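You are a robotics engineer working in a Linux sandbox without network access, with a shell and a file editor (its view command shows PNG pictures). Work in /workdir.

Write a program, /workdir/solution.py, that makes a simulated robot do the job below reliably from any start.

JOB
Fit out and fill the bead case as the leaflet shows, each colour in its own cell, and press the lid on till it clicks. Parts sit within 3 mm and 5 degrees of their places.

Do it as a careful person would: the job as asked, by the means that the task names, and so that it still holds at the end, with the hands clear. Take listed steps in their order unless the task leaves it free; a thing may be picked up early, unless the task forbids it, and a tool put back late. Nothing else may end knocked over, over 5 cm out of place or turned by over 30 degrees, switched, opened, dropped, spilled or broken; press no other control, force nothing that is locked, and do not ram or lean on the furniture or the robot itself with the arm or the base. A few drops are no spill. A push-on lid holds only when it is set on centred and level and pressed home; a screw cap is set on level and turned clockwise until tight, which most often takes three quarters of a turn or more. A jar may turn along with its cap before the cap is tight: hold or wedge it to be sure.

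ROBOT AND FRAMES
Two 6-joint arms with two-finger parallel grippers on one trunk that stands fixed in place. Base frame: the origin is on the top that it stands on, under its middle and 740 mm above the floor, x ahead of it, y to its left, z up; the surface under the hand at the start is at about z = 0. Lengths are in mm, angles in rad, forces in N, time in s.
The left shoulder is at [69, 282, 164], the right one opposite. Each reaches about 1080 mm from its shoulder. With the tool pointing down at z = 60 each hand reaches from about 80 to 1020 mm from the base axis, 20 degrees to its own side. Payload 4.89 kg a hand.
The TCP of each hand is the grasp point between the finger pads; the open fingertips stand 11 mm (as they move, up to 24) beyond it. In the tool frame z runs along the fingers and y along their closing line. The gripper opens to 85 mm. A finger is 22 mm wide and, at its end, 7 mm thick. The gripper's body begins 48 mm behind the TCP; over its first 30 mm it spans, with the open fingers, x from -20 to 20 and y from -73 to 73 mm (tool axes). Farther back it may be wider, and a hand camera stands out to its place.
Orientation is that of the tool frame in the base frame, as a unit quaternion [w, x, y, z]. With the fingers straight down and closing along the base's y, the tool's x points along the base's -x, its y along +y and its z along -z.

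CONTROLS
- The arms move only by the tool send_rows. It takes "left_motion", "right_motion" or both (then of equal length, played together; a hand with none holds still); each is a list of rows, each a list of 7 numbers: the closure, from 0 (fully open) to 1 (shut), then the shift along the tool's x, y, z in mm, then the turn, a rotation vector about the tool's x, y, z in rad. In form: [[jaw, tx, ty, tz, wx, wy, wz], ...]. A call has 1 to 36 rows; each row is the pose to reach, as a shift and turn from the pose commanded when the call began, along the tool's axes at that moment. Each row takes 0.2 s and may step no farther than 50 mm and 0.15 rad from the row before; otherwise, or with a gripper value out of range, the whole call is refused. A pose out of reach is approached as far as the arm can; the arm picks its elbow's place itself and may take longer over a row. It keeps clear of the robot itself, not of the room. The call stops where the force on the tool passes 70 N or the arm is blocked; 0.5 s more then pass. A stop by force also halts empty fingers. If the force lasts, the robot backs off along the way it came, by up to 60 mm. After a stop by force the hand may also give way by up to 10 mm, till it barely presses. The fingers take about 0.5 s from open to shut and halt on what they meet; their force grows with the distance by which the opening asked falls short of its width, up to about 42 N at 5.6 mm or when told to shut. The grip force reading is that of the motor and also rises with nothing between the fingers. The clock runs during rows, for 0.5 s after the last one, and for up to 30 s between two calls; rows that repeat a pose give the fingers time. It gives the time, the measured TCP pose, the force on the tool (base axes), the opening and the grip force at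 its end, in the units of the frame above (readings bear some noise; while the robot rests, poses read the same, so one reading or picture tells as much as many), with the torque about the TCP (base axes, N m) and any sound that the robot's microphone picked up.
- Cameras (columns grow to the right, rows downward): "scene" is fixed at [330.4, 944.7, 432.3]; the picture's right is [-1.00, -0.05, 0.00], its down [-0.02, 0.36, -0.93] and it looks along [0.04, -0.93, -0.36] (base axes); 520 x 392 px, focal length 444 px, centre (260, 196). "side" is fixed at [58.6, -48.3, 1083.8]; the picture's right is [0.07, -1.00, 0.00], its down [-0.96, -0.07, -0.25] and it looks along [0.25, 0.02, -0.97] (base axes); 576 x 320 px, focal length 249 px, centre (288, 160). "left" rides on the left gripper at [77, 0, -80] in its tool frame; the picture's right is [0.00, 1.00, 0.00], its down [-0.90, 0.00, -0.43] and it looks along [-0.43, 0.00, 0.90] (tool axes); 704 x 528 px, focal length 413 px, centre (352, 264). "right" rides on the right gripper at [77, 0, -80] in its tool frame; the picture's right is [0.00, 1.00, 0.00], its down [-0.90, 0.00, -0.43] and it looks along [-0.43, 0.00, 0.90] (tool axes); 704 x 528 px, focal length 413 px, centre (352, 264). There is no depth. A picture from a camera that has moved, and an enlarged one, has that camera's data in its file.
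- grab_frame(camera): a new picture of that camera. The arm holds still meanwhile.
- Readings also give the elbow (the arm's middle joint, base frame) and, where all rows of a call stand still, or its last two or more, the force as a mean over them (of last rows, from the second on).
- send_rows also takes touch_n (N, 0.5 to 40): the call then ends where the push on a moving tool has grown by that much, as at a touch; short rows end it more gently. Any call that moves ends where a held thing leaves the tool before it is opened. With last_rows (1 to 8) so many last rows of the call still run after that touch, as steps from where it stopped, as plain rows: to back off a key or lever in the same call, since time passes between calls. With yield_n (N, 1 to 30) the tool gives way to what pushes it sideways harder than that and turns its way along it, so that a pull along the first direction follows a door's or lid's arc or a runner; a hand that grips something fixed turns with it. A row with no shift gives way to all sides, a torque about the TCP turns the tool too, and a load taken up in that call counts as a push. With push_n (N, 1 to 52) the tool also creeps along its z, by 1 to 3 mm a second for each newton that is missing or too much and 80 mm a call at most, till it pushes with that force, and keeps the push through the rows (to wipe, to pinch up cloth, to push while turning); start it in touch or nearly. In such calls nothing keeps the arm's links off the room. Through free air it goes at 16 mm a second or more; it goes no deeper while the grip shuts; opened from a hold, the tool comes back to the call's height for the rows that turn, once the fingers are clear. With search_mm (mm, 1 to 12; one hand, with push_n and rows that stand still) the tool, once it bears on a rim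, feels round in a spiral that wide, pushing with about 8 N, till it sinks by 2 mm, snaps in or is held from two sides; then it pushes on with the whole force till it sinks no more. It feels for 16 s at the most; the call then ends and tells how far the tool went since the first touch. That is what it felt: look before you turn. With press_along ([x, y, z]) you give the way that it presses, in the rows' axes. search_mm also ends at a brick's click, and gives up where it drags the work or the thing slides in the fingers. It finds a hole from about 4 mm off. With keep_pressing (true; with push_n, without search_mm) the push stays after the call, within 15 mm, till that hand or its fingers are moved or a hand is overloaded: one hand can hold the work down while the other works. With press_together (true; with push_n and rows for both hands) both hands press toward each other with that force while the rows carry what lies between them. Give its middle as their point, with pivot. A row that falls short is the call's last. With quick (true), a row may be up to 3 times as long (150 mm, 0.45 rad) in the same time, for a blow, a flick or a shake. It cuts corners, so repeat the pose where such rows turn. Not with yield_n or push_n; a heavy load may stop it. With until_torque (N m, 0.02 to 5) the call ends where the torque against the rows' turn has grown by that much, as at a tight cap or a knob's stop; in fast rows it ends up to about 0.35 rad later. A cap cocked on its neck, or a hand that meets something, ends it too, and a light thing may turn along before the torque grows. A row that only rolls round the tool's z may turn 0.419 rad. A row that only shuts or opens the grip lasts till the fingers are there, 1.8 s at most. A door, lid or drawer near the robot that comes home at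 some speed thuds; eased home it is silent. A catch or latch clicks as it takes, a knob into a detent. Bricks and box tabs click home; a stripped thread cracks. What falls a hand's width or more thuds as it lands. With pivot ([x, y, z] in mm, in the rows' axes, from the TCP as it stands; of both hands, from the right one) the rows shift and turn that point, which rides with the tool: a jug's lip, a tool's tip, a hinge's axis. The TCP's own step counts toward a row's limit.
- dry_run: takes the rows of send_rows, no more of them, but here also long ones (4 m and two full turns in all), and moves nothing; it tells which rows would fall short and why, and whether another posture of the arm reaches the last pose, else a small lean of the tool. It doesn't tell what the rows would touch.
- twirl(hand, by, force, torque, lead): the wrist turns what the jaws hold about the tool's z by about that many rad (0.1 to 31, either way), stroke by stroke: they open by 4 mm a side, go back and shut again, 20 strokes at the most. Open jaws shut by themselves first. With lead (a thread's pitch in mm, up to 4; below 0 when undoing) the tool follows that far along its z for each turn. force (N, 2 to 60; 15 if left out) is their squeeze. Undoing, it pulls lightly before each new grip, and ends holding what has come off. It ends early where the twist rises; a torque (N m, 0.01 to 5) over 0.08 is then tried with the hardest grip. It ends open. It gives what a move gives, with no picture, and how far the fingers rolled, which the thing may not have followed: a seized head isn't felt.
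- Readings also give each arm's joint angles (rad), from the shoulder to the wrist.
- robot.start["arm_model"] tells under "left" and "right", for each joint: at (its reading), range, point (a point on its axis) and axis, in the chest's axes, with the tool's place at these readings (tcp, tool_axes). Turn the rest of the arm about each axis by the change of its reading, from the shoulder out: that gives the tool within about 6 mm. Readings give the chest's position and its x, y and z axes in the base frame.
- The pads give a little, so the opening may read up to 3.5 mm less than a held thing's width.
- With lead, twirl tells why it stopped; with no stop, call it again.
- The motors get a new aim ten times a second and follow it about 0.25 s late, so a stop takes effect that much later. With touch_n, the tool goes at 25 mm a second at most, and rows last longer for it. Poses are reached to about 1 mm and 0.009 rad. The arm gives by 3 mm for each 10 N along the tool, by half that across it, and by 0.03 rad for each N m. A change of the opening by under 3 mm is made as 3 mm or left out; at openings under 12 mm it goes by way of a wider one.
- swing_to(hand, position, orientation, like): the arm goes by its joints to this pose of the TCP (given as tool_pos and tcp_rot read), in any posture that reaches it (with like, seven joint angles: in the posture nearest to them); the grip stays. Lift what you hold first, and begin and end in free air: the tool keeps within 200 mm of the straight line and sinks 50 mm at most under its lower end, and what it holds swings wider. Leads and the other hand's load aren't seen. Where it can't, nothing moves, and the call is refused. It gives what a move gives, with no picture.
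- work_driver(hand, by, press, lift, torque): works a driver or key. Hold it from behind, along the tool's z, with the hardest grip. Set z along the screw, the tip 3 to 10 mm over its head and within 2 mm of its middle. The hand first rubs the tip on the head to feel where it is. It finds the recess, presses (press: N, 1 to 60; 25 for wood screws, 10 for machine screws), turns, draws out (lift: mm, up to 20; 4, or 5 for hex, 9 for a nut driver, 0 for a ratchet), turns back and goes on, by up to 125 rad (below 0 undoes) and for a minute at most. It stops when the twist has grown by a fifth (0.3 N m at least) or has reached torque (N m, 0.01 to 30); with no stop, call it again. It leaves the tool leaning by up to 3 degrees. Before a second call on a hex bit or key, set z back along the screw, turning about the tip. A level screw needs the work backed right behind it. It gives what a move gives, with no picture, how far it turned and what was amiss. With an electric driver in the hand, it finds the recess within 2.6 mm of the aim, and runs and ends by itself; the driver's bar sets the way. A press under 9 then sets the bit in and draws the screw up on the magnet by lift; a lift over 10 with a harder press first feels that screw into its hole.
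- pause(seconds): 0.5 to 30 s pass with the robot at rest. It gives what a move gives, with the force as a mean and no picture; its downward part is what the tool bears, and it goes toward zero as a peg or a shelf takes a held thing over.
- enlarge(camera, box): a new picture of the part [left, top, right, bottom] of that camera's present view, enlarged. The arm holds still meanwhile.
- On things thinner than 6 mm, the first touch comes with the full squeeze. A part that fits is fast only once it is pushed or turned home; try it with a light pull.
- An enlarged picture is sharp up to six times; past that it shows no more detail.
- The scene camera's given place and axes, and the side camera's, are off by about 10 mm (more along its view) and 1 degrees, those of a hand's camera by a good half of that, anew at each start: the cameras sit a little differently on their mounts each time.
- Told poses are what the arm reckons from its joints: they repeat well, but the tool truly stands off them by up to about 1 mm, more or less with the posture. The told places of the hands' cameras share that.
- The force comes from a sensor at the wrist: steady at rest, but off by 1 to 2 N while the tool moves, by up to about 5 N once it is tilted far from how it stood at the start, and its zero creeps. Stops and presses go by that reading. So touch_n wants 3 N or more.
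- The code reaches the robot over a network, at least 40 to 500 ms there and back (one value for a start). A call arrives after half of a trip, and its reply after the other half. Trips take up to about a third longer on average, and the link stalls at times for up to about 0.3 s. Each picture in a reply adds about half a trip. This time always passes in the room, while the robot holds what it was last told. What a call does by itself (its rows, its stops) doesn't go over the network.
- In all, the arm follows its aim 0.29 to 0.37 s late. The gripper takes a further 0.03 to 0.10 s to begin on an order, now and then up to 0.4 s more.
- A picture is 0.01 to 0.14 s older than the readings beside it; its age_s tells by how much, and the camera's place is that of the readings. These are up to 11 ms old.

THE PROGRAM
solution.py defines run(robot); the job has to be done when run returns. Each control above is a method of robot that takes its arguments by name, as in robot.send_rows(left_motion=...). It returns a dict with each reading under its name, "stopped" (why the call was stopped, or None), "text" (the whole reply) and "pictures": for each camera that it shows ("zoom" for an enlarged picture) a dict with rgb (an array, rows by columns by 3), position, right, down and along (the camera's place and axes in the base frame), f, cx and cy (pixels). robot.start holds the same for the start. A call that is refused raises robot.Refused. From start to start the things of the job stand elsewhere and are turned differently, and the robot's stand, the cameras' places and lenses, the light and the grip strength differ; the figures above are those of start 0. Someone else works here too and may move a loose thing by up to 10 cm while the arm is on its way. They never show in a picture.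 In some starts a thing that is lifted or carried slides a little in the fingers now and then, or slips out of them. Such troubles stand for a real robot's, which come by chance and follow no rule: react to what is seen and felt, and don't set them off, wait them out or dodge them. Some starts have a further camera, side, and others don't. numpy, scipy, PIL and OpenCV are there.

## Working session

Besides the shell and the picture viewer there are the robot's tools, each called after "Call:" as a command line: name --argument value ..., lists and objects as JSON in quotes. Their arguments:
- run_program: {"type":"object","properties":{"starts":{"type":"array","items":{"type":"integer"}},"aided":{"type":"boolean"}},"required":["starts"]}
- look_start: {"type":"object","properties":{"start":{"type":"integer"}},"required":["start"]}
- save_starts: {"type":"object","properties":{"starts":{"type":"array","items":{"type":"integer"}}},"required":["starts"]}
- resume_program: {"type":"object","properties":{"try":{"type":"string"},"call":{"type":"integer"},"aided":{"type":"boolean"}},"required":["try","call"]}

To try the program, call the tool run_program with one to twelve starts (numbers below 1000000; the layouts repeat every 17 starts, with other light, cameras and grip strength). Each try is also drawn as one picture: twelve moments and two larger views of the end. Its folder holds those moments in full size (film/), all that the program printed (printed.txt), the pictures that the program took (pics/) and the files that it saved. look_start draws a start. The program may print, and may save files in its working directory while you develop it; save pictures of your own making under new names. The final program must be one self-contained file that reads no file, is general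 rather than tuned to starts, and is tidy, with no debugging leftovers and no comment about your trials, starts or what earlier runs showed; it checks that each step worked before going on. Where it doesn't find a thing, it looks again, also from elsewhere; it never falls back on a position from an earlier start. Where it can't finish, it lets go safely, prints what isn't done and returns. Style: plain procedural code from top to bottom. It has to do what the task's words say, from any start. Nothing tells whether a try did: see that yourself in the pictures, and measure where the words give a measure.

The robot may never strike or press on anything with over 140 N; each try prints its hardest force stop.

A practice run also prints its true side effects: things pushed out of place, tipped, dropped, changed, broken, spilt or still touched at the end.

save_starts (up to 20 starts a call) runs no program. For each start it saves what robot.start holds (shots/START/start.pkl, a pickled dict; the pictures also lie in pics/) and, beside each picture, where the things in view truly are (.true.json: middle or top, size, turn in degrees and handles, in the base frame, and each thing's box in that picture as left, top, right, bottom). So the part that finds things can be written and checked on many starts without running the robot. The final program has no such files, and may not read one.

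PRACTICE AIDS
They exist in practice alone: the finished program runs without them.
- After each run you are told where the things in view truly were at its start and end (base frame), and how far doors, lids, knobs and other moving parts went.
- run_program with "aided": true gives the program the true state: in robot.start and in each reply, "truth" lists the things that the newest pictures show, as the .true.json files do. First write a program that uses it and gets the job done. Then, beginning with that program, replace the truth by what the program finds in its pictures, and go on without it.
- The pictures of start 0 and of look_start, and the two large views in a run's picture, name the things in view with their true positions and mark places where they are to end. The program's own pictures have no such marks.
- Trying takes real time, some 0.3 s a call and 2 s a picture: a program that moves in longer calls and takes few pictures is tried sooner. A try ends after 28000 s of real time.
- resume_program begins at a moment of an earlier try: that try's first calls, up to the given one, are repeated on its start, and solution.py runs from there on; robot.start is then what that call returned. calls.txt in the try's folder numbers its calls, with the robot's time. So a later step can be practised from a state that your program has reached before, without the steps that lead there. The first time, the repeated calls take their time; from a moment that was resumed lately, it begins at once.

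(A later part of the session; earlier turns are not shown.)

```bash
cd /workdir; cat src/50_plan.py
```

```text
# ---------------------------------------------------------------- choosing grasps

def gaps(points, name, p):
    """How far each point lies outside a part in this pose."""
    local, least = to_local(p, points), np.inf
    corner = 16.5 if kind_of(name) == "pot" else 0.0
    for middle, half in blocks_of(name):
        x, y, z = np.moveaxis(np.abs(local - middle) - half + [corner, corner, 0], -1, 0)
        across = np.hypot(np.maximum(x, 0), np.maximum(y, 0)) + np.minimum(np.maximum(x, y), 0) - corner
        least = np.minimum(least, np.hypot(np.maximum(across, 0), np.maximum(z, 0)) + np.minimum(np.maximum(across, z), 0))
    return least


def free_space(points, *but):
    """How far each point lies from the leaflet and from all known parts but these."""
    least = leaflet_gaps(points)
    middle = points.reshape(-1, 3).mean(axis=0)
    radius = np.linalg.norm(points - middle, axis=-1).max()
    for name in state["things"]:
        p = where(name)
        if name not in but and apart(p, middle) < radius + np.hypot(*HALF[kind_of(name)][:2]) + 60:
            least = np.minimum(least, gaps(points, name, p))
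    return least


@lru_cache(None)
def finger_points(width, wide):
    """Points on the outside of both fingers as they go from the wide opening to the part's width."""
    points = []
    for gap in np.unique(np.r_[np.arange(width, wide, 6), wide]):
        for rise in (0, 3, 6, 10, 14, 18, 23, 28, 33, 38):
            outside = [(x, 7) for x in np.linspace(-11, 11, 7)]
            if rise >= 6:
                outside += [(x, np.interp(rise, [6, 14], [10, 13.5])) for x in (-7.5, 0, 7.5)]
            points += [(x, side * (gap / 2 + y), rise - tip_reach(gap))
                       for x, y in outside + [(-11, 3), (11, 3), (-11, 0), (11, 0)] for side in (-1, 1)]
        links = [(x, y, rise) for x in (-7, 0, 7) for y, rise in ((19, 39), (24, 39), (24, 45), (24, 51))]
        points += [(x, side * (gap / 2 + y), rise - tip_reach(gap)) for x, y, rise in links for side in (-1, 1)]
    return np.array(points)


def grasps_of(name):
    """The ways to hold a part, in its own axes.

    Each has the hand's pose, the part's width between the fingers, how wide they come in, a cost, and its use:
    whether the part can be put in like this, has to be set down and taken anew, or handed over.
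    """
    kind, grasps = kind_of(name), []
    x, y, z = HALF[kind]

    def add(use, cost, point, depth, width, wides, face=(0, 0, 0), yaws=(0, 180), pitches=(0,)):
        for yaw in yaws:
            for pitch in pitches:
                at = compose(pose(*point, *face), pose(0, 0, 0, yaw, pitch))
                for wide in wides:
                    grasps.append({"pose": backed_off(at, tip_reach(width) - depth), "width": width, "wide": wide,
                                   "depth": depth, "use": use, "cost": cost + 0.6 * abs(pitch) + 1.5 * (wides[0] - wide)})

    if kind == "pot":
        around = range(-180, 180, 15)
        add("put in", 0, (0, 0, z), 8.5, 33, (52, 44, 38), yaws=around)
        add("set down", 35, (0, 0, 16), 13, 33, (52, 42), yaws=around, pitches=(-50, -35, -20, 20, 35, 50))
        add("set down", 55, (0, 0, 15), 8, 33, (52, 42), yaws=around, pitches=(-50, -35, 35, 50))
        add("set down", 90, (0, 0, -12), 12, 32, (52, 42), (0, 0, 180), around, (-45, 45))
        add("set down", 200, (0, 0, -12), 6, 32, (52, 42), (0, 0, 180), around, (-25, 0, 25))
        for pitch in (-50, -70, -90, -110, -130):
            for turn in (0, -18, 18):
                add("set down", 130 + abs(turn), (0, 0, 10), 7, 33, (52, 42), (turn, pitch, 0))
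        add("set down", 160, (0, 0, 0), 7, 42, (58, 50), (0, -90, 0), (-90, 90))
    elif kind == "lid":
        add("put in", 0, (0, 0, z), 16, 14, (40,), pitches=(0, -15, 15))
    elif kind == "clip box":
        add("put in", 0, (0, 0, z), 10, 20, (42, 32, 26))
        for along in (-62, -35, 0, 35, 62):
            for depth, cost in ((14, 40), (8, 55)):
                add("set down", cost + abs(along) / 2, (along, 0, z), depth, 20, (42, 30), pitches=(0, -20, 20, -35, 35))
        for along in (-48, 48):
            for roll in (-90, 90):
                add("hand over", 90, (along, 0, 0), 6, 40, (60, 50), (0, 0, roll), pitches=(0, -15, 15))
        add("set down", 150, (0, 0, -z), 14, 20, (42, 30), (0, 0, 180))
    else:
        long = kind == "long divider"
        for along, cost in ((-9, 0), (9, 6), (-40, 12), (40, 25), (-68, 45), (68, 60)) if long else ():
            for yaw, way in ((0, 1), (180, -1)):
                add("put in", cost, (along * way, 0, z), 15, 3, (24, 14), yaws=(yaw,))
        for along, yaw, cost in () if long else ((-21.5, 0, 4), (-21.5, 180, 0), (23, 0, 2), (23, 180, 6)):
            add("put in", cost, (along, 0, z), 15, 3, (24, 14), yaws=(yaw,), pitches=(0, -15, 15) if along < 0 else (0,))
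        for along in (-78, -60, -40, 40, 60, 78) if long else (-46, -37, -28, 28, 37, 46):
            for edge, roll in ((z, 0), (-z, 180)):
                add("set down", 120, (along, 0, edge), 9, 3, (20, 12), (0, 0, roll), pitches=(0, -20, 20))
                # A divider that leans on something is drawn upright as the fingers shut.
                for lean in (-40, -20, 20, 40):
                    add("set down", 150 + abs(lean), (along, 0, edge), 7, 3, (18,), (0, 0, roll + lean))
            for roll in (-90, 90):
                for depth, cost in ((6, 70), (0.8, 80)):
                    add("hand over", cost + abs(along) / 2, (along, 0, 0), depth, 30, (44, 36), (0, 0, roll))
    return grasps


def effort(hand, p, back=60):
    """How awkward a pose is for an arm; infinite where it is out of the question."""
    gap = min(clearance(hand, p), clearance(hand, backed_off(p, back)))
    if gap < 4 or room(hand, p) < 3 or tilt(p) > 57:
        return np.inf
    twist = abs(unwound(hand, p)[3] + 25 * SIDE[hand])
    return 1.5 * max(0, 25 - gap) + 0.7 * max(0, 30 - room(hand, p)) + 0.06 * (twist + max(0, -p[1] * SIDE[hand]))


def goals_for(name, grasp):
    """The poses in the case's axes in which the part, held like this, may be let go."""
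    place, kind = PLACES[name], kind_of(name)
    turns = [0] if kind == "short divider" else [0, 180]
    if kind == "pot":
        turns = [turn - grasp["pose"][3] for turn in turns]
        if place[1] > 0:
            # There is no room for a finger at the back wall unless the pot leans away from it.
            place = compose(place + pose(0, -16, -21, roll=10), pose(0, 16, 21))
    return [compose(place, pose(0, 0, 0, turn)) for turn in turns]


def best_goal(hand, name, grasp):
    """The effort of the easiest of these goals, and that goal."""
    goals = goals_for(name, grasp)
    efforts = [effort(hand, compose(compose(where("case"), goal), grasp["pose"]) + UP * 15) for goal in goals]
    return min(efforts), goals[int(np.argmin(efforts))]


def hand_room(name, at, width, wide):
    """The least gap that a hand in this pose leaves to the table and to all things but one, as its fingers move."""
    points = to_world(at, finger_points(width, wide))
    spheres = to_world(at, HAND_SPHERES[2:, :3])
    body = np.minimum(free_space(spheres, name), spheres[:, 2]) - HAND_SPHERES[2:, 3]
    return min(free_space(points, name).min(), points[:, 2].min(), body.min())


def choose_grasps(name):
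    """The hands and grasps with which the part can be taken where it lies, the best first."""
    p, options = where(name), []
    for grasp in grasps_of(name):
        at = compose(p, grasp["pose"])
        if tilt(at) > 57:
            continue
        for hand in HANDS:
            cost = grasp["cost"] + effort(hand, at) + 0.4 * tilt(at) + (0 if hand == state["busy"] else 3)
            cost += 12 * state["failed"].count((name, hand, grasp["use"]))
            if grasp["use"] == "put in" and cost < np.inf:
                cost += best_goal(hand, name, grasp)[0]
            if cost < np.inf:
                options.append((cost, hand, grasp))
    ranked = []
    for cost, hand, grasp in sorted(options, key=lambda option: option[0]):
        if len(ranked) >= 8 and cost > sorted(entry[0] for entry in ranked)[7]:
            break
        gap = hand_room(name, compose(p, grasp["pose"]), grasp["width"], grasp["wide"])
        if gap > (1.0 if grasp["use"] == "put in" else 0.3):
            ranked.append((cost + 5 * max(0, 6 - gap), hand, grasp))
    return [entry[1:] for entry in sorted(ranked, key=lambda entry: entry[0])[:8]]


def frame_of(name):
    """Points along a part's edges."""
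    x, y, z = HALF[kind_of(name)]
    return drum(x, -z, z)[::5] if kind_of(name) == "pot" else np.vstack([block(x * k / 6, y, -z, z) for k in range(7)])


def room_to_take(name, p):
    """The most room that open fingers would have beside a part if it lay flat at this place."""
    x, y, z = HALF[kind_of(name)]
    outline_below = to_world(p, frame_of(name)) * [1, 1, 0]
    on_rack = p[2] > y + 3 and "rack" in state["things"] and gaps(outline_below, "rack", where("rack")).min() < 0.5
    in_case = (np.abs(to_local(where("case"), p[:3])[:2]) < HALF["case"][:2]).all()
    fingers, rooms = finger_points(2 * z + 14, 2 * z + 14), [0]
    for along in (-0.85, -0.5, 0.5, 0.85):
        at = compose(pose(p[0], p[1], 23 + (p[2] + 2 if in_case else 12 * on_rack + y), p[3]), pose(along * x, 0, 0))
        if min(effort(hand, at + pose(0, 0, 0, turn)) for hand in HANDS for turn in (0, 180)) < np.inf:
            rooms.append(free_space(to_world(at, fingers), name, *["rack"] * int(on_rack)).min())
    return max(rooms)


def drags(name):
    """Ways to draw a lying part under the shut fingertips to where it can be taken: hand, first and last pose."""
    p, options = where(name), []
    x, y, z = HALF[kind_of(name)]
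    core = to_world(p, frame_of(name) * [1 - 2 / x, 1, 1 - 2 / z]) + [0, 0, 2]
    but = (name, "rack") if p[2] > y + 3 else (name,)
    for heading in np.radians(p[3] + np.arange(0, 360, 22.5)):
        shifts = np.arange(4, 171, 2)[:, None] * [np.cos(heading), np.sin(heading), 0]
        swept = core + shifts[:, None]
        clear = np.cumprod((free_space(swept, *but).min(axis=1) > 0) & (swept[..., 0].min(axis=1) > 90)) > 0
        for shift in shifts[clear][8::10]:
            space = min(room_to_take(name, p + pose(*shift)), 20)
            for along in (0, -0.3, 0.3, -0.6, 0.6) if space > 3 else ():
                point = to_world(p, [along * x, 0, 0]) + [0, 0, tip_reach(0) + y - 0.5]
                options.append((0.15 * np.linalg.norm(shift) + 15 * abs(along) - space, point, shift))
    found = []
    for _, point, shift in sorted(options, key=lambda option: option[0])[:40]:
        starts = [(hand, pose(*point, p[3] + turn)) for hand in HANDS for turn in (0, 180, 90, -90)]
        for hand, start in sorted(starts, key=lambda entry: effort(*entry)):
            end = start + pose(*shift)
            if max(effort(hand, start), effort(hand, end)) < np.inf and all(
                    hand_room(name, at, 0, 0) > 0.5 for at in steps(start, [start, end], 15)):
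                found.append((hand, start, end))
                break
        if len(found) == 3:
            break
    return found


def free_spots(name, near):
    """Places on the table where the part has room, the nearest roomy ones first."""
    spots = np.stack(np.meshgrid(np.arange(160, 480, 20), np.arange(-320, 321, 20), 12), axis=-1).reshape(-1, 3)
    space = free_space(spots.astype(float), name)
    costs = 0.25 * np.hypot(*(spots[:, :2] - near[:2]).T) - np.minimum(space, 100) + 0.3 * np.maximum(240 - spots[:, 0], 0)
    return [spots[i] for i in np.argsort(costs) if space[i] > 35]


def retaking(name, p):
    """How awkward it would be to take the part again from this pose."""
    if kind_of(name) != "pot" or tilt(p) < 45:
        return min(min(effort(hand, pose(p[0], p[1], 56, p[3])) for hand in HANDS), 60)
    heading = np.degrees(np.arctan2(axes(p)[1, 2], axes(p)[0, 2]))
    leaning = [pose(*to_world(p, [0, 0, 24])[:2], 29, heading + turn, pitch) for turn, pitch in ((0, 45), (180, -45))]
    return min([200] + [effort(hand, at) for at in leaning if hand_room(name, at, 33, 52) > 2 for hand in HANDS])


def resting_options(hand, name, grasp):
    """Poses on free table in which the held part can be let go: standing if it can be, else leaning or as it hangs."""
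    now, frame = state["at"][hand], frame_of(name)
    if kind_of(name) == "pot":
        rests = [compose(pose(0, 0, 0, 0, pitch), pose(0, 0, 0, -grasp["pose"][3])) for pitch in (0, 90, -90)]
    else:
        rests = [pose(0, 0, 0, roll=roll) for roll in (0, 145, -145)]
    for rest in rests + [inverse(grasp["pose"]) * [0, 0, 0, 1, 1, 1]]:
        fingers = to_world(compose(rest, grasp["pose"]), finger_points(grasp["width"], grasp["width"] + 10))
        height = max(-to_world(rest, frame)[:, 2].min(), 0.5 - fingers[:, 2].min())
        options = []
        for spot in free_spots(name, now)[:30]:
            for yaw in range(-180, 180, 30):
                p = compose(pose(spot[0], spot[1], height, yaw), rest)
                at = compose(p, grasp["pose"])
                cost = effort(hand, at)
                space = free_space(to_world(p, frame), name).min() if cost < np.inf else 0
                if space > 12:
                    cost += retaking(name, p) + 0.1 * abs(unwound(hand, at)[3] - now[3])
                    cost += 30 * sum(other == name and apart(p, before) < 50 for other, before in state["rested"])
                    options.append((cost + 0.15 * apart(at, now) - 0.8 * min(space, 60) + 0.4 * max(0, 260 - spot[0]), p))
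        options = [p for _, p in sorted(options, key=lambda option: option[0])[:30]]
        yield from [p for p in options if hand_room(name, compose(p, grasp["pose"]), grasp["width"], grasp["width"] + 10) > 0.3][:5]


def meetings(giver, name, grasp):
    """Ways to pass the held part to the other hand, the best first: the part's pose and the other hand's grasp."""
    taker, now, options = OTHER[giver], state["at"][giver], []
    holds_for = [other for other in grasps_of(name) if other["use"] == "put in" and not other["pose"][4]
                 and other["wide"] in (24, 42) and abs(other["pose"][0] - grasp["pose"][0]) > 44]
    holds_for = [(best_goal(taker, name, other)[0] + other["cost"], other) for other in holds_for]
    # The part's top leans toward the taker, and the face that the giver is on toward the giver.
    face = np.sign(grasp["pose"][1])
    for x in range(200, 401, 50):
        for y in range(-200, 201, 50):
            space = min(free_space(np.array([[x, y, 12.0]]), name)[0], 70)
            for turn in (0, -25, 25):
                p = pose(x, y, 115, turn + (0 if face == SIDE[giver] else 180), 0, 45 * face)
                at = compose(p, grasp["pose"])
                cost = effort(giver, at) + 0.05 * apart(at, now) - 0.4 * space
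                for more, other in holds_for if cost < np.inf else ():
                    options.append((cost + more + effort(taker, compose(p, other["pose"]), 120), p, other))
    return [option[1:] for option in sorted(options, key=lambda option: option[0])[:6] if option[0] < np.inf]


def aim(target, yaw, pitch, distance):
    """The pose from which the hand's camera sees the target, a little above the middle of its picture."""
    turn = axes(pose(0, 0, 0, yaw, pitch))
    sight = turn @ CAMERA_AXES @ [0, -0.15, 1]
    return pose(*(np.asarray(target[:3]) - sight * distance - turn @ CAMERA_PLACE), yaw, pitch)


def viewpoints(hand, p, distance):
    """For each of four sides of a part, the poses from which the camera sees it obliquely from there."""
    sides = []
    for side in (90, -90, 0, 180):
        poses = [aim(p, p[3] + side + turn, pitch, distance + more)
                 for more in (0, 70) for off in (0, -30, 30) for turn, pitch in ((off, -15), (off, 5), (off + 180, 55))]
        sides.append([q for q in poses if effort(hand, q, 0) < 40 and lowest(hand, q) > 68 and q[0] > 90 and abs(q[1]) < 470])
    return sides
```

```bash
cd /workdir; sed -n 1,330p src/60_job.py
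```

```text
# ---------------------------------------------------------------- looking

TABLE_MIDDLE, TABLE_SPAN = (280, 0), 520
SURVEY = [(400, 460, 340, 12), (440, 300, 340, 20), (440, 80, 340, 20), (300, 40, 340, 30), (330, 230, 330, 40),
          (340, 230, 190, 60)]
AROUND_CASE = [(0, 25, 300), (0, -15, 260), (-80, 0, 240), (-150, 5, 260), (-80, 35, 250), (70, 0, 240)]


def look(hand):
    reply = state["robot"].grab_frame(camera=hand)
    keep(hand, reply)
    return view_from(hand, reply["pictures"][hand], opening(hand))


def work_with(hand):
    if not park(OTHER[hand]):
        raise RuntimeError(f"the {OTHER[hand]} arm can't get out of the way")
    state["busy"] = hand


def hand_for(p):
    return state["busy"] if abs(p[1]) < 120 else "left" if p[1] > 0 else "right"


def look_from(hand, poses):
    return [look(hand) for p in poses if travel(hand, p) is None]


def survey(hand):
    """Views of one hand's half of the table."""
    work_with(hand)
    state["jaw"][hand] = 85
    return look_from(hand, [pose(x, y * SIDE[hand], z, 0, pitch) for x, y, z, pitch in SURVEY])


def look_at(hand, p, distance, count):
    """Views of a place from this many sides."""
    views = []
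    for poses in viewpoints(hand, p, distance):
        for q in poses[:3] if len(views) < count else ():
            stop = travel(hand, q)
            if stop is None:
                views.append(look(hand))
            if stop != "no way":
                break
    return views


def learn_the_table():
    """Calibrate both hands' cameras on the case and find the parts.  Returns whether the case was found."""
    views = []
    for hand in reversed(HANDS):
        wide = survey(hand)
        balance(wide)
        for guess in standing_seeds(views + wide, "case", TABLE_MIDDLE, TABLE_SPAN, 3):
            state["mount"][hand] = np.zeros(6)
            close = look_from(hand, [aim(guess + UP * 14, yaw * SIDE[hand], pitch, far) for yaw, pitch, far in AROUND_CASE])
            if len(close) >= 3:
                case, support = calibrate(close + wide, calibrate(close, guess)[0])
                note("calibrated", hand, state["mount"][hand], support, case)
                if support > 0.55:
                    break
        else:
            return False
        views += wide + close
    state["leaflet"] = leaflet_foot(views)
    note("leaflet", state["leaflet"])
    things = state["things"]
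    things["case"] = right_way_round(views, "case", case)
    for name in ["rack", *PLACES]:
        p = locate(views, name, TABLE_MIDDLE, TABLE_SPAN)
        note("found", name, p)
        if p is not None:
            things[name] = p
    order_dividers()
    return True


def order_dividers():
    """Number the dividers from the long ones' end of the rack on, so that each is taken with one side free."""
    things = state["things"]
    long, short = ([name for name in step if name in things] for step in STEPS[:2])
    if long and short:
        way = np.mean([things[name] for name in short], axis=0) - np.mean([things[name] for name in long], axis=0)
        for names in (long, short):
            things.update(zip(names, sorted((things[name] for name in names), key=lambda p: p[:2] @ way[:2])))


def find_case(views):
    """Find the case anew in these views.  Returns whether it is found."""
    before = where("case")
    p = locate(views, "case", before, 170) if views else None
    note("CASE", before, p)
    if p is not None:
        state["things"]["case"] = pose(*p[:3], before[3] + wrap(p[3] - before[3], 180))
    return p is not None


def update_case(views, name="case"):
    """Fit the case anew.  Returns how far it has moved, or None if it isn't there."""
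    before = where("case")
    p, support = fit(views, name, before, (4, 4, 0, 2, 0, 0), (14, 5, 3))
    note("case", p - before, support)
    if support < 0.55:
        return None
    state["things"]["case"] = p
    return apart(p, before) + 1.5 * abs(wrap(p[3] - before[3]))


def update_part(views, name):
    """Fit a resting part anew.  Returns how far it has moved, or None if it isn't there."""
    before = where(name)
    if kind_of(name) == "pot" and tilt(before) > 170:
        return 0.0
    p, support = fit(views, name, before, (4, 4, 0, 0 if kind_of(name) == "pot" else 2, 0, 0), (14, 5, 3))
    shift = to_local(before, p[:3])
    note("part", name, shift, wrap(p[3] - before[3]), support, off_truth(name, p))
    if support < 0.4:
        return None
    if "divider" in name and len(views) == 1 and abs(shift[1]) < 2.5:
        # Seen edge on, a divider's ends are less sure than its sides.
        limit = np.array([1 if "long" in name else 0.2, 3, 3])
        p[:3] = to_world(before, np.clip(shift, -limit, limit))
    state["things"][name] = p
    return apart(p, before)


def refresh(views, place):
    """Fit the things about a place anew, since what fell there may have shifted them."""
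    for name in state["things"]:
        if name not in state["seated"] and apart(where(name), place) < 170:
            if name != "case":
                update_part(views, name)
            elif "lid" in state["things"] and update_case(views) is None:
                find_case(views)


def sits_right(views, name):
    """Whether the part is seen in its place, a pot anywhere in its cell; if so it counts as seated there."""
    kind, place = kind_of(name), PLACES[name]
    doubt = (6, 6, 2, 0, 0, 0) if kind == "pot" else (2, 3, 2, 2, 2, 0) if len(views) > 1 else (3, 3, 0, 2, 0, 0)
    p, support = fit(views, name, compose(where("case"), place), doubt, (22, 8, 3) if kind == "pot" else (12, 5, 3))
    error = compose(inverse(compose(where("case"), place)), p)
    note("SITS", name, error, support, off_place(name))
    if support < 0.35 or np.abs(error[:2]).max() > {"pot": 10, "lid": 6}.get(kind, 3.5) or np.abs(error[2:]).max() > 3.5:
        return False
    if kind == "long divider" and tilt(right_way_round(views, name, p)) > 90:
        return False
    state["seated"][name] = compose(place, error * [1, 1, 0, 0, 0, 0])
    return True


def search(name):
    """Find a part anew, first about where it was last known and then on the whole table.  Returns whether it is found."""
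    state["seated"].pop(name, None)
    last = state["things"].pop(name, None)
    note("SEARCH", name, last)
    views = []
    for place in (last, None, None):
        if place is None:
            views = survey(OTHER[state["busy"]]) + survey(OTHER[state["busy"]])
            place = locate_fallen(views, name, TABLE_MIDDLE, TABLE_SPAN, strictness=0.5)
        for distance, span in ((290, 230), (220, 70)) if place is not None else ():
            hand = hand_for(place)
            work_with(hand)
            state["jaw"][hand] = 85
            closer = look_at(hand, pose(place[0], place[1], 20, place[3]), distance, 4)
            refresh(closer, place)
            views = closer if len(closer) > 2 else views + closer
            place = locate_fallen(views, name, place, span) if views else None
            if place is None:
                break
        if place is not None:
            note("FOUND", name, place, off_truth(name, place))
            state["things"][name] = place
            if name != "lid" and np.linalg.norm(place[:3] - to_world(where("case"), PLACES[name][:3])) < 12:
                sits_right(views, name)
            return True
    return False


def examine(name):
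    """Look at a short divider from both sides to see which of its ends is notched."""
    hand = hand_for(where(name))
    work_with(hand)
    views = look_at(hand, where(name), 190, 2)
    if not views or update_part(views, name) is None:
        return search(name)
    state["things"][name] = right_way_round(views, name, where(name))
    return True


# ---------------------------------------------------------------- taking and carrying

def holds(hand, grasp):
    return abs(opening(hand) - grasp["width"]) < (1.7 if grasp["width"] < 5 else 3.5)


def set_load(hand, name, grasp):
    corners = to_local(grasp["pose"], frame_of(name))
    state["load"][hand], state["held"][hand] = np.c_[corners, np.zeros(len(corners))], (name, grasp)
    state["sag"][hand] = 2 if kind_of(name) == "pot" else 45 if grasp["use"] == "hand over" else 18
    state["things"].pop(name, None)


def unload(hand):
    """Count the hand as empty; the part is taken to be where the hand had it."""
    name, grasp = state["held"][hand]
    state["things"][name] = compose(state["at"][hand], inverse(grasp["pose"]))
    state["load"][hand], state["held"][hand] = np.zeros((0, 4)), None


def way_out(hand, p):
    """Poses that lead up from this one until the hand and its load are above everything on the table."""
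    tops = [to_world(where(name), frame_of(name))[:, 2].max() for name in state["things"] if apart(where(name), p) < 400]
    height = max(tops + [52]) + 9
    for back in (0, 30, 60, 90):
        aside = backed_off(p + UP * 12, back)
        above = aside + UP * max(0, height - lowest(hand, aside))
        if clearance(hand, above) > min(12, clearance(hand, p) - 3):
            break
    return [aside, above]


def withdraw(hand):
    """Take the empty hand out the way it came, and up."""
    back = backed_off(state["at"][hand], 30)
    move(hand, [back, *way_out(hand, back)], rest=1)


def recover(hand, name):
    """After a part has slipped from the fingers, let it come to rest and find it."""
    note("LOST", name, state["at"][hand])
    unload(hand)
    move(hand, way_out(hand, state["at"][hand]), rest=8)
    return search(name)


def drag(name):
    """Draw a part that leaves the fingers no room to where it does, and find it there.  Returns whether it is found."""
    lying = kind_of(name) not in ("pot", "lid") and abs(tilt(where(name)) - 90) < 45
    for hand, start, end in drags(name) if lying else ():
        work_with(hand)
        state["jaw"][hand] = 0
        start, end = unwound(hand, start), unwound(hand, end)
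        note("DRAG", name, hand, start, end)
        if travel(hand, way_out(hand, start)[1]) is None and in_reach(hand, [start, end]):
            settle(hand, start + UP * 24)
            move(hand, [start - UP * 4], stride=3, touch_n=4)
            move(hand, [state["at"][hand]] * 6 + [state["at"][hand] + end - start], stride=4, push_n=3)
            resync(hand)
            withdraw(hand)
            state["things"][name] = where(name) + (end - start) * [1, 1, 0, 0, 0, 0]
            return search(name)
    return False


def hover(name):
    """Bring a hand over the part, ready to take it.  Returns the hand and the grasp, or None."""
    for hand, grasp in choose_grasps(name):
        work_with(hand)
        at = unwound(hand, compose(where(name), grasp["pose"]))
        start = backed_off(at, 75)
        above = start if lowest(hand, start) > 60 else way_out(hand, start)[1]
        state["jaw"][hand] = grasp["wide"]
        if travel(hand, above) is None and in_reach(hand, [start, at, at + UP * 12]):
            note("grasp", name, hand, grasp["use"], grasp["wide"], at)
            return hand, grasp
    return None


def close_on(hand, name, grasp, sure):
    """Go in, checking on the way that the part is still there, and shut the fingers.  Returns whether they hold it."""
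    def target():
        return unwound(hand, compose(where(name), grasp["pose"]))

    for back in (75, 28):
        settle(hand, backed_off(target(), back))
        moved = 0 if sure else update_part([look(hand)], name)
        if moved is None or moved > 5:
            return False
    at = target()
    settle(hand, backed_off(at, 24))
    if grasp["depth"] < 1:
        # A divider that lies flat is taken with the fingertips brushing what it lies on; they reach out as they shut.
        if move(hand, [backed_off(at, -4)], stride=3, touch_n=4):
            move(hand, [backed_off(state["at"][hand], 1.2)])
    else:
        move(hand, [at], stride=8, touch_n=8)
    if to_local(at, measured(hand)[:3])[2] < 4:
        grip(hand, 0)
        if holds(hand, grasp):
            return True
        grip(hand, grasp["wide"])
    state["failed"].append((name, hand, grasp["use"]))
    return False


def take(name):
    """Pick a part up.  Returns the hand and the grasp, or None."""
    sure = False
    for _ in range(5):
        choice, before = hover(name), where(name)
        if choice is None:
            return None
        hand, grasp = choice
        if close_on(hand, name, grasp, sure):
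            set_load(hand, name, grasp)
            move(hand, [state["at"][hand] + UP * 12], stride=8) or move(hand, way_out(hand, state["at"][hand] - UP * 12), rest=1)
            if holds(hand, grasp):
                return hand, grasp
            found, sure = recover(hand, name), False
        else:
            withdraw(hand)
            found = search(name)
            # If the part is just where it was, the single close view has misled.
            sure = found and not sure and np.linalg.norm(where(name)[:3] - before[:3]) < 3
        if not found or name in state["seated"]:
            return None
    return None


def set_down(hand, name, grasp):
    """Put the held part on free table.  Returns whether it stands there."""
    for p in resting_options(hand, name, grasp) if holds(hand, grasp) else ():
        at = unwound(hand, compose(p, grasp["pose"]))
        note("REST", name, p, at)
        above = way_out(hand, at)[1]
```

```bash
cd /workdir; sed -n 331,630p src/60_job.py; cat src/dev_trace.py src/lab_drop.py src/lab_pots.py; cat dev/potbench.py
```

```text
        above[2] = max(above[2], min(state["at"][hand][2], above[2] + 30))
        if travel(hand, above) is None or not holds(hand, grasp):
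            break
    else:
        at = state["at"][hand] - UP * (lowest(hand, state["at"][hand]) + state["sag"][hand])
    if holds(hand, grasp):
        move(hand, [at + UP * 14, at - UP * 10], stride=5, touch_n=4)
    kept = holds(hand, grasp)
    unload(hand)
    state["rested"].append((name, where(name)))
    grip(hand, grasp["width"] + 10)
    withdraw(hand)
    standing = kept and "divider" not in name and tilt(where(name)) < 3 and where(name)[2] < HALF[kind_of(name)][2] + 3
    if standing:
        state["things"][name] = where(name) * [1, 1, 0, 1, 0, 0] + UP * HALF[kind_of(name)][2]
    return standing


def make_room(name):
    """Move the nearest loose pot or box that hems a part in.  Returns whether one was moved."""
    frame = to_world(where(name), frame_of(name))
    near = [(gaps(frame, other, where(other)).min(), other) for other in state["things"]
            if kind_of(other) in ("pot", "clip box") and other != name and other not in state["seated"]]
    for gap, other in sorted(near):
        held = take(other) if gap < 65 else None
        if held:
            set_down(held[0], other, held[1]) or search(other)
            return True
    return False


def swung(hand, name, grasp):
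    """The grasp on a part's edges as the hand's own camera sees it, for the part may swing between the pads."""
    view, pads = look(hand), backed_off(measured(hand), -20)
    held = compose(inverse(pads), compose(measured(hand), inverse(grasp["pose"])))
    fits = [fit([view], name, compose(pads, compose(pose(0, 0, 0, 0, swing), held)), (3, 1, 4, 1, 8, 0), (22, 8, 3), pads)
            for swing in (0, -10, 10, -20, 20, -30, 30)]
    p, support = max(fits, key=lambda entry: entry[1])
    note("SWUNG", compose(compose(inverse(pads), p), inverse(held)), support, off_truth(name, p))
    return {**grasp, "pose": compose(inverse(p), measured(hand))} if support > 0.45 else grasp


def hand_over(giver, name, grasp):
    """Pass a part that is held by its edges to the other hand.  Returns that hand and its grasp, or None."""
    taker = OTHER[giver]
    for p, other in meetings(giver, name, grasp):
        at = unwound(giver, compose(p, grasp["pose"]))
        note("MEET", p, at)
        if travel(giver, at) is None and holds(giver, grasp):
            settle(giver, at)
            grasp = swung(giver, name, grasp)
            set_load(giver, name, grasp)
            to = unwound(taker, compose(compose(measured(giver), inverse(grasp["pose"])), other["pose"]))
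            points, radii = spheres_of(giver, at)
            state["shun"][taker] = [(point, point, radius) for point, radius in zip(points, radii)]
            state["jaw"][taker] = other["wide"]
            stop = travel(taker, backed_off(to, 120))
            state["shun"][taker] = []
            if not stop and holds(giver, grasp):
                settle(taker, backed_off(to, 35))
                stop = move(taker, [to], stride=6, touch_n=6) or grip(taker, 0)
                if not stop and holds(taker, other):
                    unload(giver)
                    grip(giver, grasp["width"] + 16)
                    set_load(taker, name, other)
                    move(giver, [backed_off(at, 25)], stride=6)
                    move(giver, [backed_off(at, 140)])
                    work_with(taker)
                    return taker, {**other, "unsure": True}
                grip(taker, other["wide"])
                move(taker, [backed_off(to, 120)])
            work_with(giver)
        if not holds(giver, grasp):
            recover(giver, name)
            return None
    set_down(giver, name, grasp) or search(name)
    return None


# ---------------------------------------------------------------- putting in

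def in_hand(view, hand, name, grasp):
    """The grasp as the hand's own camera sees it, and how far the part has slid out of the fingers.

    The part is then marked as being in the way of that view.
    """
    kind = kind_of(name)
    guess = compose(measured(hand), inverse(grasp["pose"]))
    doubt = (3, 3, 3, 0, 0, 0) if kind == "pot" else (2, 1, 3, 1, 2, 0)
    p, support = fit([view], name, guess, doubt, (14, 5, 3))
    level, slide = state["at"][hand] * [0, 0, 0, 1, 0, 0], abs(p[2] - guess[2])
    error = np.r_[to_local(level, p[:3] - guess[:3])[:2], 0, wrap(p[3] - guess[3]), 0, 0] * (support > 0.5)
    note("in hand", to_local(level, p[:3] - guess[:3]), wrap(p[3:] - guess[3:]), support, off_truth(name, guess))
    limit = (5, 2, 0, 0, 0, 0) if kind == "pot" else (3, 1.5, 0, 1, 0, 0)
    error = np.clip(error, np.negative(limit), limit)
    if kind != "pot" and not grasp.get("unsure"):
        # Along a long part this view is no surer than those by which it was taken.
        error[0] *= 0.4
    p = guess + np.r_[to_world(level, error[:3]), error[3:]]
    if kind != "lid":
        x, y, z = HALF[kind]
        view["in the way"] = [to_world(p, drum(x, -z, z) if kind == "pot" else block(x, y, -z, z))]
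        view.pop("hidden")
    return compose(inverse(p), measured(hand)), slide


def line_up(hand, name, grasp, goal, height):
    """Bring the held part over its goal by sight.  Returns the hand's pose at the goal, or None."""
    def target(held):
        return unwound(hand, compose(compose(where("case"), goal), held))

    for _ in range(4):
        above = target(grasp["pose"]) + UP * height
        if travel(hand, compose(above, pose(-20, 0, 0)) * [1, 1, 0, 1, 1, 1] + UP * (above[2] + 4)) or not holds(hand, grasp):
            return None
        view = look(hand)
        held, slide = in_hand(view, hand, name, grasp)
        if slide > 6 and kind_of(name) != "pot" and state["jams"].count(name) < 2:
            return None
        before = where("case")
        moved = update_case([view], "veiled case" if name == "lid" else "case")
        if name == "lid" and moved is not None and moved < 2.5:
            state["things"]["case"] = before
        if moved is None:
            work_with(OTHER[hand])
            found = find_case(look_at(OTHER[hand], before, 330, 3))
            work_with(hand)
            if not found:
                return None
        elif moved < 5:
            at = target(held)
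            return at if settle(hand, at + UP * height) is None else None
    return None


def lower(hand, name, at):
    """Lower the held part into its place.  Returns whether it got there."""
    kind = kind_of(name)
    if kind == "lid":
        return press_lid(hand, at)
    if kind == "clip box":
        # The channel is too narrow for the fingers, which stop just above the case's rim.
        at = at + UP * (53.5 + tip_reach(20) - at[2])
        move(hand, [at], stride=4, touch_n=5)
        return measured(hand)[2] - at[2] < 3
    move(hand, [at - UP * 2.5], stride=4, touch_n=5 if kind == "pot" else 10)
    note("lowered", measured(hand)[2] - at[2])
    return measured(hand)[2] - at[2] < 9


def press_lid(hand, at):
    """Set the lid on and press it down by steps.  Returns whether it clicked."""
    move(hand, [at - UP * 3], stride=2, touch_n=5)
    note("lid touch", measured(hand)[2] - at[2])
    for _ in range(12):
        heard = state["reply"]["text"]
        if "snap" in heard or "click" in heard:
            move(hand, [state["at"][hand] - UP * 2, at - UP * 0.5])
            return True
        if state["reply"][hand + "_contact_force"][2] > 40:
            break
        move(hand, [state["at"][hand] - UP * 2], rest=1)
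    return False


def check(hand, name):
    """Rise from the part just let go and look at it.  Returns whether it sits in its place."""
    kind = kind_of(name)
    move(hand, [state["at"][hand] + UP * 12], stride=4)
    move(hand, [state["at"][hand] + UP * 45])
    state["jaw"][hand] = 60
    move(hand, [compose(state["at"][hand], pose(-20, 0, 0)) * [1, 1, 1, 1, 0, 0] + UP * 30], rest=1)
    views = [look(hand)]
    if "divider" in kind:
        views += look_at(hand, compose(where("case"), PLACES[name]), 210, 1)
    if kind != "lid":
        update_case(views)
    return sits_right(views, name)


def centre(hand, name, beyond):
    """Push a pot with the inside of one finger to this far beyond the middle of its cell.  Returns whether it was pushed."""
    error = state["seated"][name][:2] - PLACES[name][:2]
    goal, options = compose(where("case"), PLACES[name]), []
    for axis in np.flatnonzero(np.abs(error) > 1.2):
        way = -np.sign(error[axis]) * np.eye(6)[axis]
        for wide in range(41, 80, 3):
            for yaw in (90 - 90 * axis, -90 - 90 * axis):
                end = pose(*(error * (1 - np.abs(way[:2]))), 16 + tip_reach(wide), yaw) + way * (wide / 2 - 16.7 + beyond)
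                path = [unwound(hand, compose(goal, end - way * run)) for run in (abs(error[axis]) + beyond + 2.5, 0, 2)]
                gap = min(free_space(to_world(p, finger_points(wide, wide)), name).min() for p in path)
                if gap > 0.5 and effort(hand, path[0]) < np.inf:
                    options.append((effort(hand, path[0]) - 10 * min(gap, 4) - 20 * abs(error[axis]), wide, path))
    if not options or np.linalg.norm(error) < 1.8:
        return False
    _, state["jaw"][hand], (start, end, back) = min(options, key=lambda option: option[0])
    if travel(hand, start + UP * 40) or settle(hand, start + UP * 16):
        return False
    move(hand, [start], stride=4, touch_n=4) or move(hand, [end, end, end, back], stride=1.5)
    return True


def put_in(hand, name, grasp):
    """Put the held part in its place and let go.  Returns whether it got there.

    One that won't go down has likely shifted in the fingers, so it is set down to be taken anew;
    later tries are aimed a little to either side.
    """
    kind, jams = kind_of(name), state["jams"].count(name)
    height = (15 if kind == "lid" else 57) + state["sag"][hand]
    along, across = [(0, 0), (0, 0), (2, 0), (-2, 0), (0, 0), (0, 1.5), (0, -1.5)][jams % 7]
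    held = {**grasp, "unsure": True} if jams % 7 == 1 else grasp
    if kind == "short divider" and jams % 7 == 4:
        # Its notched end may have been mistaken.
        held = {**grasp, "pose": compose(pose(0, 0, 0, 180), grasp["pose"])}
    cost, goal = best_goal(hand, name, held)
    at = line_up(hand, name, held, compose(goal, pose(along, across, 0)), height) if cost < np.inf else None
    home = at is not None and lower(hand, name, at)
    if not holds(hand, grasp):
        recover(hand, name)
        return False
    if not home:
        note("JAM", name, at is None)
        state["jams"].append(name)
        if at is not None:
            move(hand, [at + UP * (height + 25)], stride=10)
        set_down(hand, name, grasp) or search(name)
        return False
    unload(hand)
    grip(hand, {"pot": 37.5, "clip box": 24.5, "lid": 40}.get(kind, 14))
    if kind == "pot" and PLACES[name][1] > 0:
        move(hand, [state["at"][hand] + np.r_[axes(where("case")) @ [0, 3, 3], 0, 0, 0]], stride=1.5)
    return True


def fit_in(name, again):
    """Take one part, put it in its place and see that it sits there."""
    note("==", name)
    if again or name not in state["things"]:
        search(name)
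    elif kind_of(name) == "short divider" and tilt(where(name)) < 1:
        examine(name)
    for _ in range(8):
        if name not in state["things"] or name in state["seated"]:
            break
        held = take(name)
        if held is None:
            if again and name in state["things"] and name not in state["seated"] and (drag(name) or make_room(name)):
                continue
            break
        if held[1]["use"] == "hand over":
            held = hand_over(held[0], name, held[1])
        if held and held[1]["use"] == "set down":
            set_down(held[0], name, held[1]) or search(name)
        elif held and put_in(held[0], name, held[1]):
            check(held[0], name) or search(name)
    for beyond in (-0.4, 0.3, 1.0):
        if kind_of(name) == "pot" and name in state["seated"] and centre(state["busy"], name, beyond):
            check(state["busy"], name) or search(name)


def do_the_job():
    for hand in HANDS:
        move(hand, [state["at"][hand] * [1, 1, 0, 1, 1, 1] + UP * 345])
    for hand in HANDS:
        park(hand)
    if not learn_the_table():
        return
    for step in STEPS:
        for attempt in range(4):
            for name in step:
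                if name not in state["seated"]:
                    fit_in(name, attempt > 0)
        if any(name not in state["seated"] for name in step):
            return


def run(robot):
    state.update(robot=robot, reply=robot.start, busy="right", leaflet=(520, 0), things={}, seated={}, gain={},
                 failed=[], jams=[], rested=[])
    for key, value in (("jaw", 85), ("mount", np.zeros(6)), ("load", np.zeros((0, 4))), ("sag", 0), ("held", None), ("shun", [])):
        state[key] = dict.fromkeys(HANDS, value)
    state["commanded"] = {hand: measured(hand) for hand in HANDS}
    state["at"] = {hand: measured(hand) * [1, 1, 1, 0, 0, 0] for hand in HANDS}
    try:
        do_the_job()
    except (robot.Refused, RuntimeError) as trouble:
        print("Giving up:", trouble)
    for hand in sorted(HANDS, key=lambda hand: hand != state["busy"]):
        if state["held"][hand]:
            set_down(hand, *state["held"][hand])
        park(hand)
    missing = [name for name in PLACES if name not in state["seated"]]
    print("Not in place: " + ", ".join(missing) if missing else "The case is filled and its lid is on.")

# ---- development only
import pickle, traceback
LOG = [0]; TRUTH = []
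_f = None
def note(*a):
    global _f
    if _f is None:
        _f = open("trace.txt", "w")
    print(*[np.round(x, 1).tolist() if isinstance(x, np.ndarray) else (round(float(x), 2) if isinstance(x, (float, np.floating)) else x) for x in a], file=_f, flush=True)
def _truth(reply):
    t = reply.get("truth"); t = t["things"] if isinstance(t, dict) else t
    if t: TRUTH[:] = t
def trace(kind, hand, p, reply):
    extra = [l for l in reply["text"].split("\n") if not l.startswith(("left_", "right_", "left j", "right j", "chest", "time_s"))]
    note("   ", reply["time_s"], hand[0], p, "err", measured(hand)[:3] - p[:3], "F", reply[hand + "_contact_force"], "op", reply[hand + "_opening"], reply[hand + "_grasp_force"], *extra)
def keep(hand, reply):
    import inspect
    _truth(reply); picture = reply["pictures"][hand]
    tag = ">".join(f.function for f in inspect.stack(0)[2:7] if f.function not in ("<listcomp>", "<genexpr>", "fit_in", "do_the_job", "run", "_run"))
    ok, png = cv2.imencode(".png", picture["rgb"][..., ::-1], [cv2.IMWRITE_PNG_COMPRESSION, 1])
    entry = (dict(tag=tag, hand=hand, pic={k: v for k, v in picture.items() if k != "rgb"}, png=png, truth=reply.get("truth"),
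                    read={k: v for k, v in state["reply"].items() if k not in ("pictures", "truth", "text")},
                    things={k: where(k) for k in state["things"]}, seated=dict(state["seated"])))
    with open("log.pkl", "ab") as f: pickle.dump(entry, f)
    pickle.dump({k: state[k] for k in ("mount", "gain", "leaflet")}, open("cal.pkl", "wb"))
    note("  pic", LOG[0], tag, hand); LOG[0] += 1
def _nearest(name, p):
    n = {"pot": "bead pot", "case": "bead case", "lid": "case lid"}.get(kind_of(name), kind_of(name))
    c = [t for t in TRUTH if t["name"] == n]
    return min(c, key=lambda t: np.linalg.norm(np.array(t["centre"]) - p[:3])) if c else None
def off_truth(name, p):
    t = _nearest(name, p)
    return "" if t is None else f"| true {np.round(to_local(p * [1,1,1,1,0,0], t['centre']), 1).tolist()} yaw {wrap(t['yaw'] - p[3], 180):.1f} tilt {t['tilt']}"
def off_place(name):
    c = _nearest("case", np.zeros(3))
    if c is None: return ""
    c = pose(*c["centre"], c["yaw"]); c[:3] = to_world(c, [0, .5, 0]); p = compose(c, PLACES[name]); t = _nearest(name, p)
    return "" if t is None else f"| true {np.round(to_local(p, t['centre']), 1).tolist()} yaw {wrap(t['yaw'] - p[3], 180):.1f} tilt {t['tilt']}"
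_run = run
def run(robot):
    try:
        _run(robot)
    except Exception:
        traceback.print_exc(); note(traceback.format_exc())
    import resource, time; note("RSS", resource.getrusage(0).ru_maxrss // 1000, "CPU", time.process_time())

# ---- drop lab: lets parts go in the middle of a carry, to practise the recovery
import random
LAB = {"left": None}
_move, _set_load, _fit_in = move, set_load, fit_in
def set_load(hand, name, grasp):
    _set_load(hand, name, grasp)
    if name in LAB["todo"]:
        LAB["todo"].remove(name); LAB["left"] = (hand, LAB["rng"].choice([LAB["rng"].uniform(40, 90), LAB["rng"].uniform(60, 130), LAB["rng"].uniform(70, 220)]))
def move(hand, poses, stride=30.0, rest=0, **options):
    if LAB["left"] and LAB["left"][0] == hand and len(state["load"][hand]) and not options:
        path = steps(state["at"][hand], poses, stride); run_ = np.cumsum([np.linalg.norm(b[:3] - a[:3]) for a, b in zip([state["at"][hand]] + path, path)])
        if run_[-1] >= LAB["left"][1]:
            k = int(np.argmax(run_ >= LAB["left"][1])); LAB["left"] = None
            if k > 1: _move(hand, path[:k - 1], 1e3)
            state["jaw"][hand] = opening(hand) + 14; _move(hand, path[max(k - 1, 0):k + 1], 1e3, rest=2)
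            state["jaw"][hand] = 0; _move(hand, [state["at"][hand] + UP * 25], rest=3)
            note("DROP", state["at"][hand]); return "dropped"
        LAB["left"] = (hand, LAB["left"][1] - run_[-1])
    elif options and LAB["left"] and len(state["load"][hand]): LAB["left"] = None
    return _move(hand, poses, stride, rest, **options)
_take = take
def take(name):
    if name not in LAB["dragged"] and tilt(where(name)) > 12 and "pot" not in name and LAB["rng"].random() < 0.6:
        LAB["dragged"].append(name); drag(name)
        if name not in state["things"]: return None
    return _take(name)
LAB["dragged"] = []
def do_the_job():
    for hand in HANDS: move(hand, [state["at"][hand] * [1, 1, 0, 1, 1, 1] + UP * 345])
    for hand in HANDS: park(hand)
    learn_the_table()
    LAB["rng"] = random.Random(int(abs(where("case")[0]) * 1000))
    pots = [n for n in PLACES if "pot" in n]
    names = [n for n in PLACES if "divider" in n] + sorted(LAB["rng"].sample(pots, 3), key=pots.index) + ["clip box", "lid"]
    LAB["todo"] = list(names)
    for step in STEPS:
        todo = [n for n in step if n in names]
        for attempt in range(3):
            for name in todo:
                if name not in state["seated"]: fit_in(name, attempt > 0)
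        for name in todo: note("RESULT", name, name in state["seated"]); name in state["seated"] or print("FAILED", name, end="; ")
        if todo and "divider" in todo[0] and any(n not in state["seated"] for n in todo): break
def do_the_job():
    for hand in HANDS: move(hand, [state["at"][hand] * [1, 1, 0, 1, 1, 1] + UP * 345])
    for hand in HANDS: park(hand)
    learn_the_table()
    LAB["rng"] = random.Random(int(abs(where("case")[0]) * 1000))
    LAB["todo"] = [n for n in PLACES if "pot" in n]
    for step in STEPS[2:4]:
        for attempt in range(3):
            for name in step:
                if name not in state["seated"]: fit_in(name, attempt > 0)
        for name in step: note("RESULT", name, name in state["seated"]); name in state["seated"] or print("FAILED", name, end="; ")
    state["seated"].update({n: PLACES[n] for n in PLACES if "pot" not in n})
exec(open('dev/lib.py').read())
import re
if len(sys.argv)>1 and sys.argv[1]=='make':
    out=[]
    for r in sorted(glob.glob('runs/01[5-9]_*')+glob.glob('runs/02*')):
        if not os.path.exists(r+'/cal.pkl') or not os.path.exists(r+'/log.pkl'): continue
        L=None; pics=[]; seen=set()
        for line in open(r+'/trace.txt',errors='ignore'):
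            if line.startswith('  pic'): pics.append(int(line.split()[1]))
            elif line.startswith(('SEARCH','FOUND')): pics=[]
            elif line.startswith('fallen'):
                w=line.split()
                if w[2]=='pot' and pics:
                    L=L or load(r); ls=[L[i] for i in pics if i<len(L)]; t=ls[-1]['truth']; t=(t['things'] if isinstance(t,dict) else t) or []
                    ps=[x for x in t if x['name']=='bead pot']
                    if len(ps)==8:
                        t=ps[list(CAPS).index(w[1])]; key=(w[1],tuple(t['centre']),len(ls)>5)
                        if sum(k==key for k in [s[0] for s in seen])<2:
                            seen.add((key,pics[0])); out.append(dict(run=r,name=w[1]+' pot',ls=ls,t=t,cal=pickle.load(open(r+'/cal.pkl','rb')),pics=pics))
                pics=[]
    for i,o in enumerate(out): pickle.dump(o,open(f'tmp/pb_{i:03d}.pkl','wb'))
    print(len(out)); sys.exit()
files=sorted(glob.glob('tmp/pb_*.pkl')); part=sys.argv[1:]
for f in files:
    if part and part[0]!='all' and f[7:10] not in part: continue
    o=pickle.load(open(f,'rb')); state.update(o['cal']); t=o['t']; name=o['name']
    if not isinstance(state['leaflet'],tuple): state['leaflet']=(state['leaflet'],0)
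    state['things']={k:v for k,v in o['ls'][-1]['things'].items() if k!=name}; vs=[V(l) for l in o['ls']]
    wide=len(vs)>5; t0=time.time(); got=[]
    def note(*a):
        if a[0]=='fallen': got.append(a[2])
    p=locate_fallen(vs,name,TABLE_MIDDLE if wide else np.array(t['centre'][:2])+[25,-20],TABLE_SPAN if wide else 230)
    e=None if p is None else np.linalg.norm(p[:3]-t['centre'])
    ok=e is not None and e<(25 if wide else 4) and (wide or abs(tilt(p)-t['tilt'])<12)
    print(f[7:10],'ok ' if ok else 'BAD',o['run'][5:],name[:-4],len(vs),np.round(t['centre']).astype(int).tolist(),t['tilt'],'%.2f'%got[0],'-' if p is None else '%.1f %d'%(e,tilt(p)),'%.0fs'%(time.time()-t0),flush=True)
```

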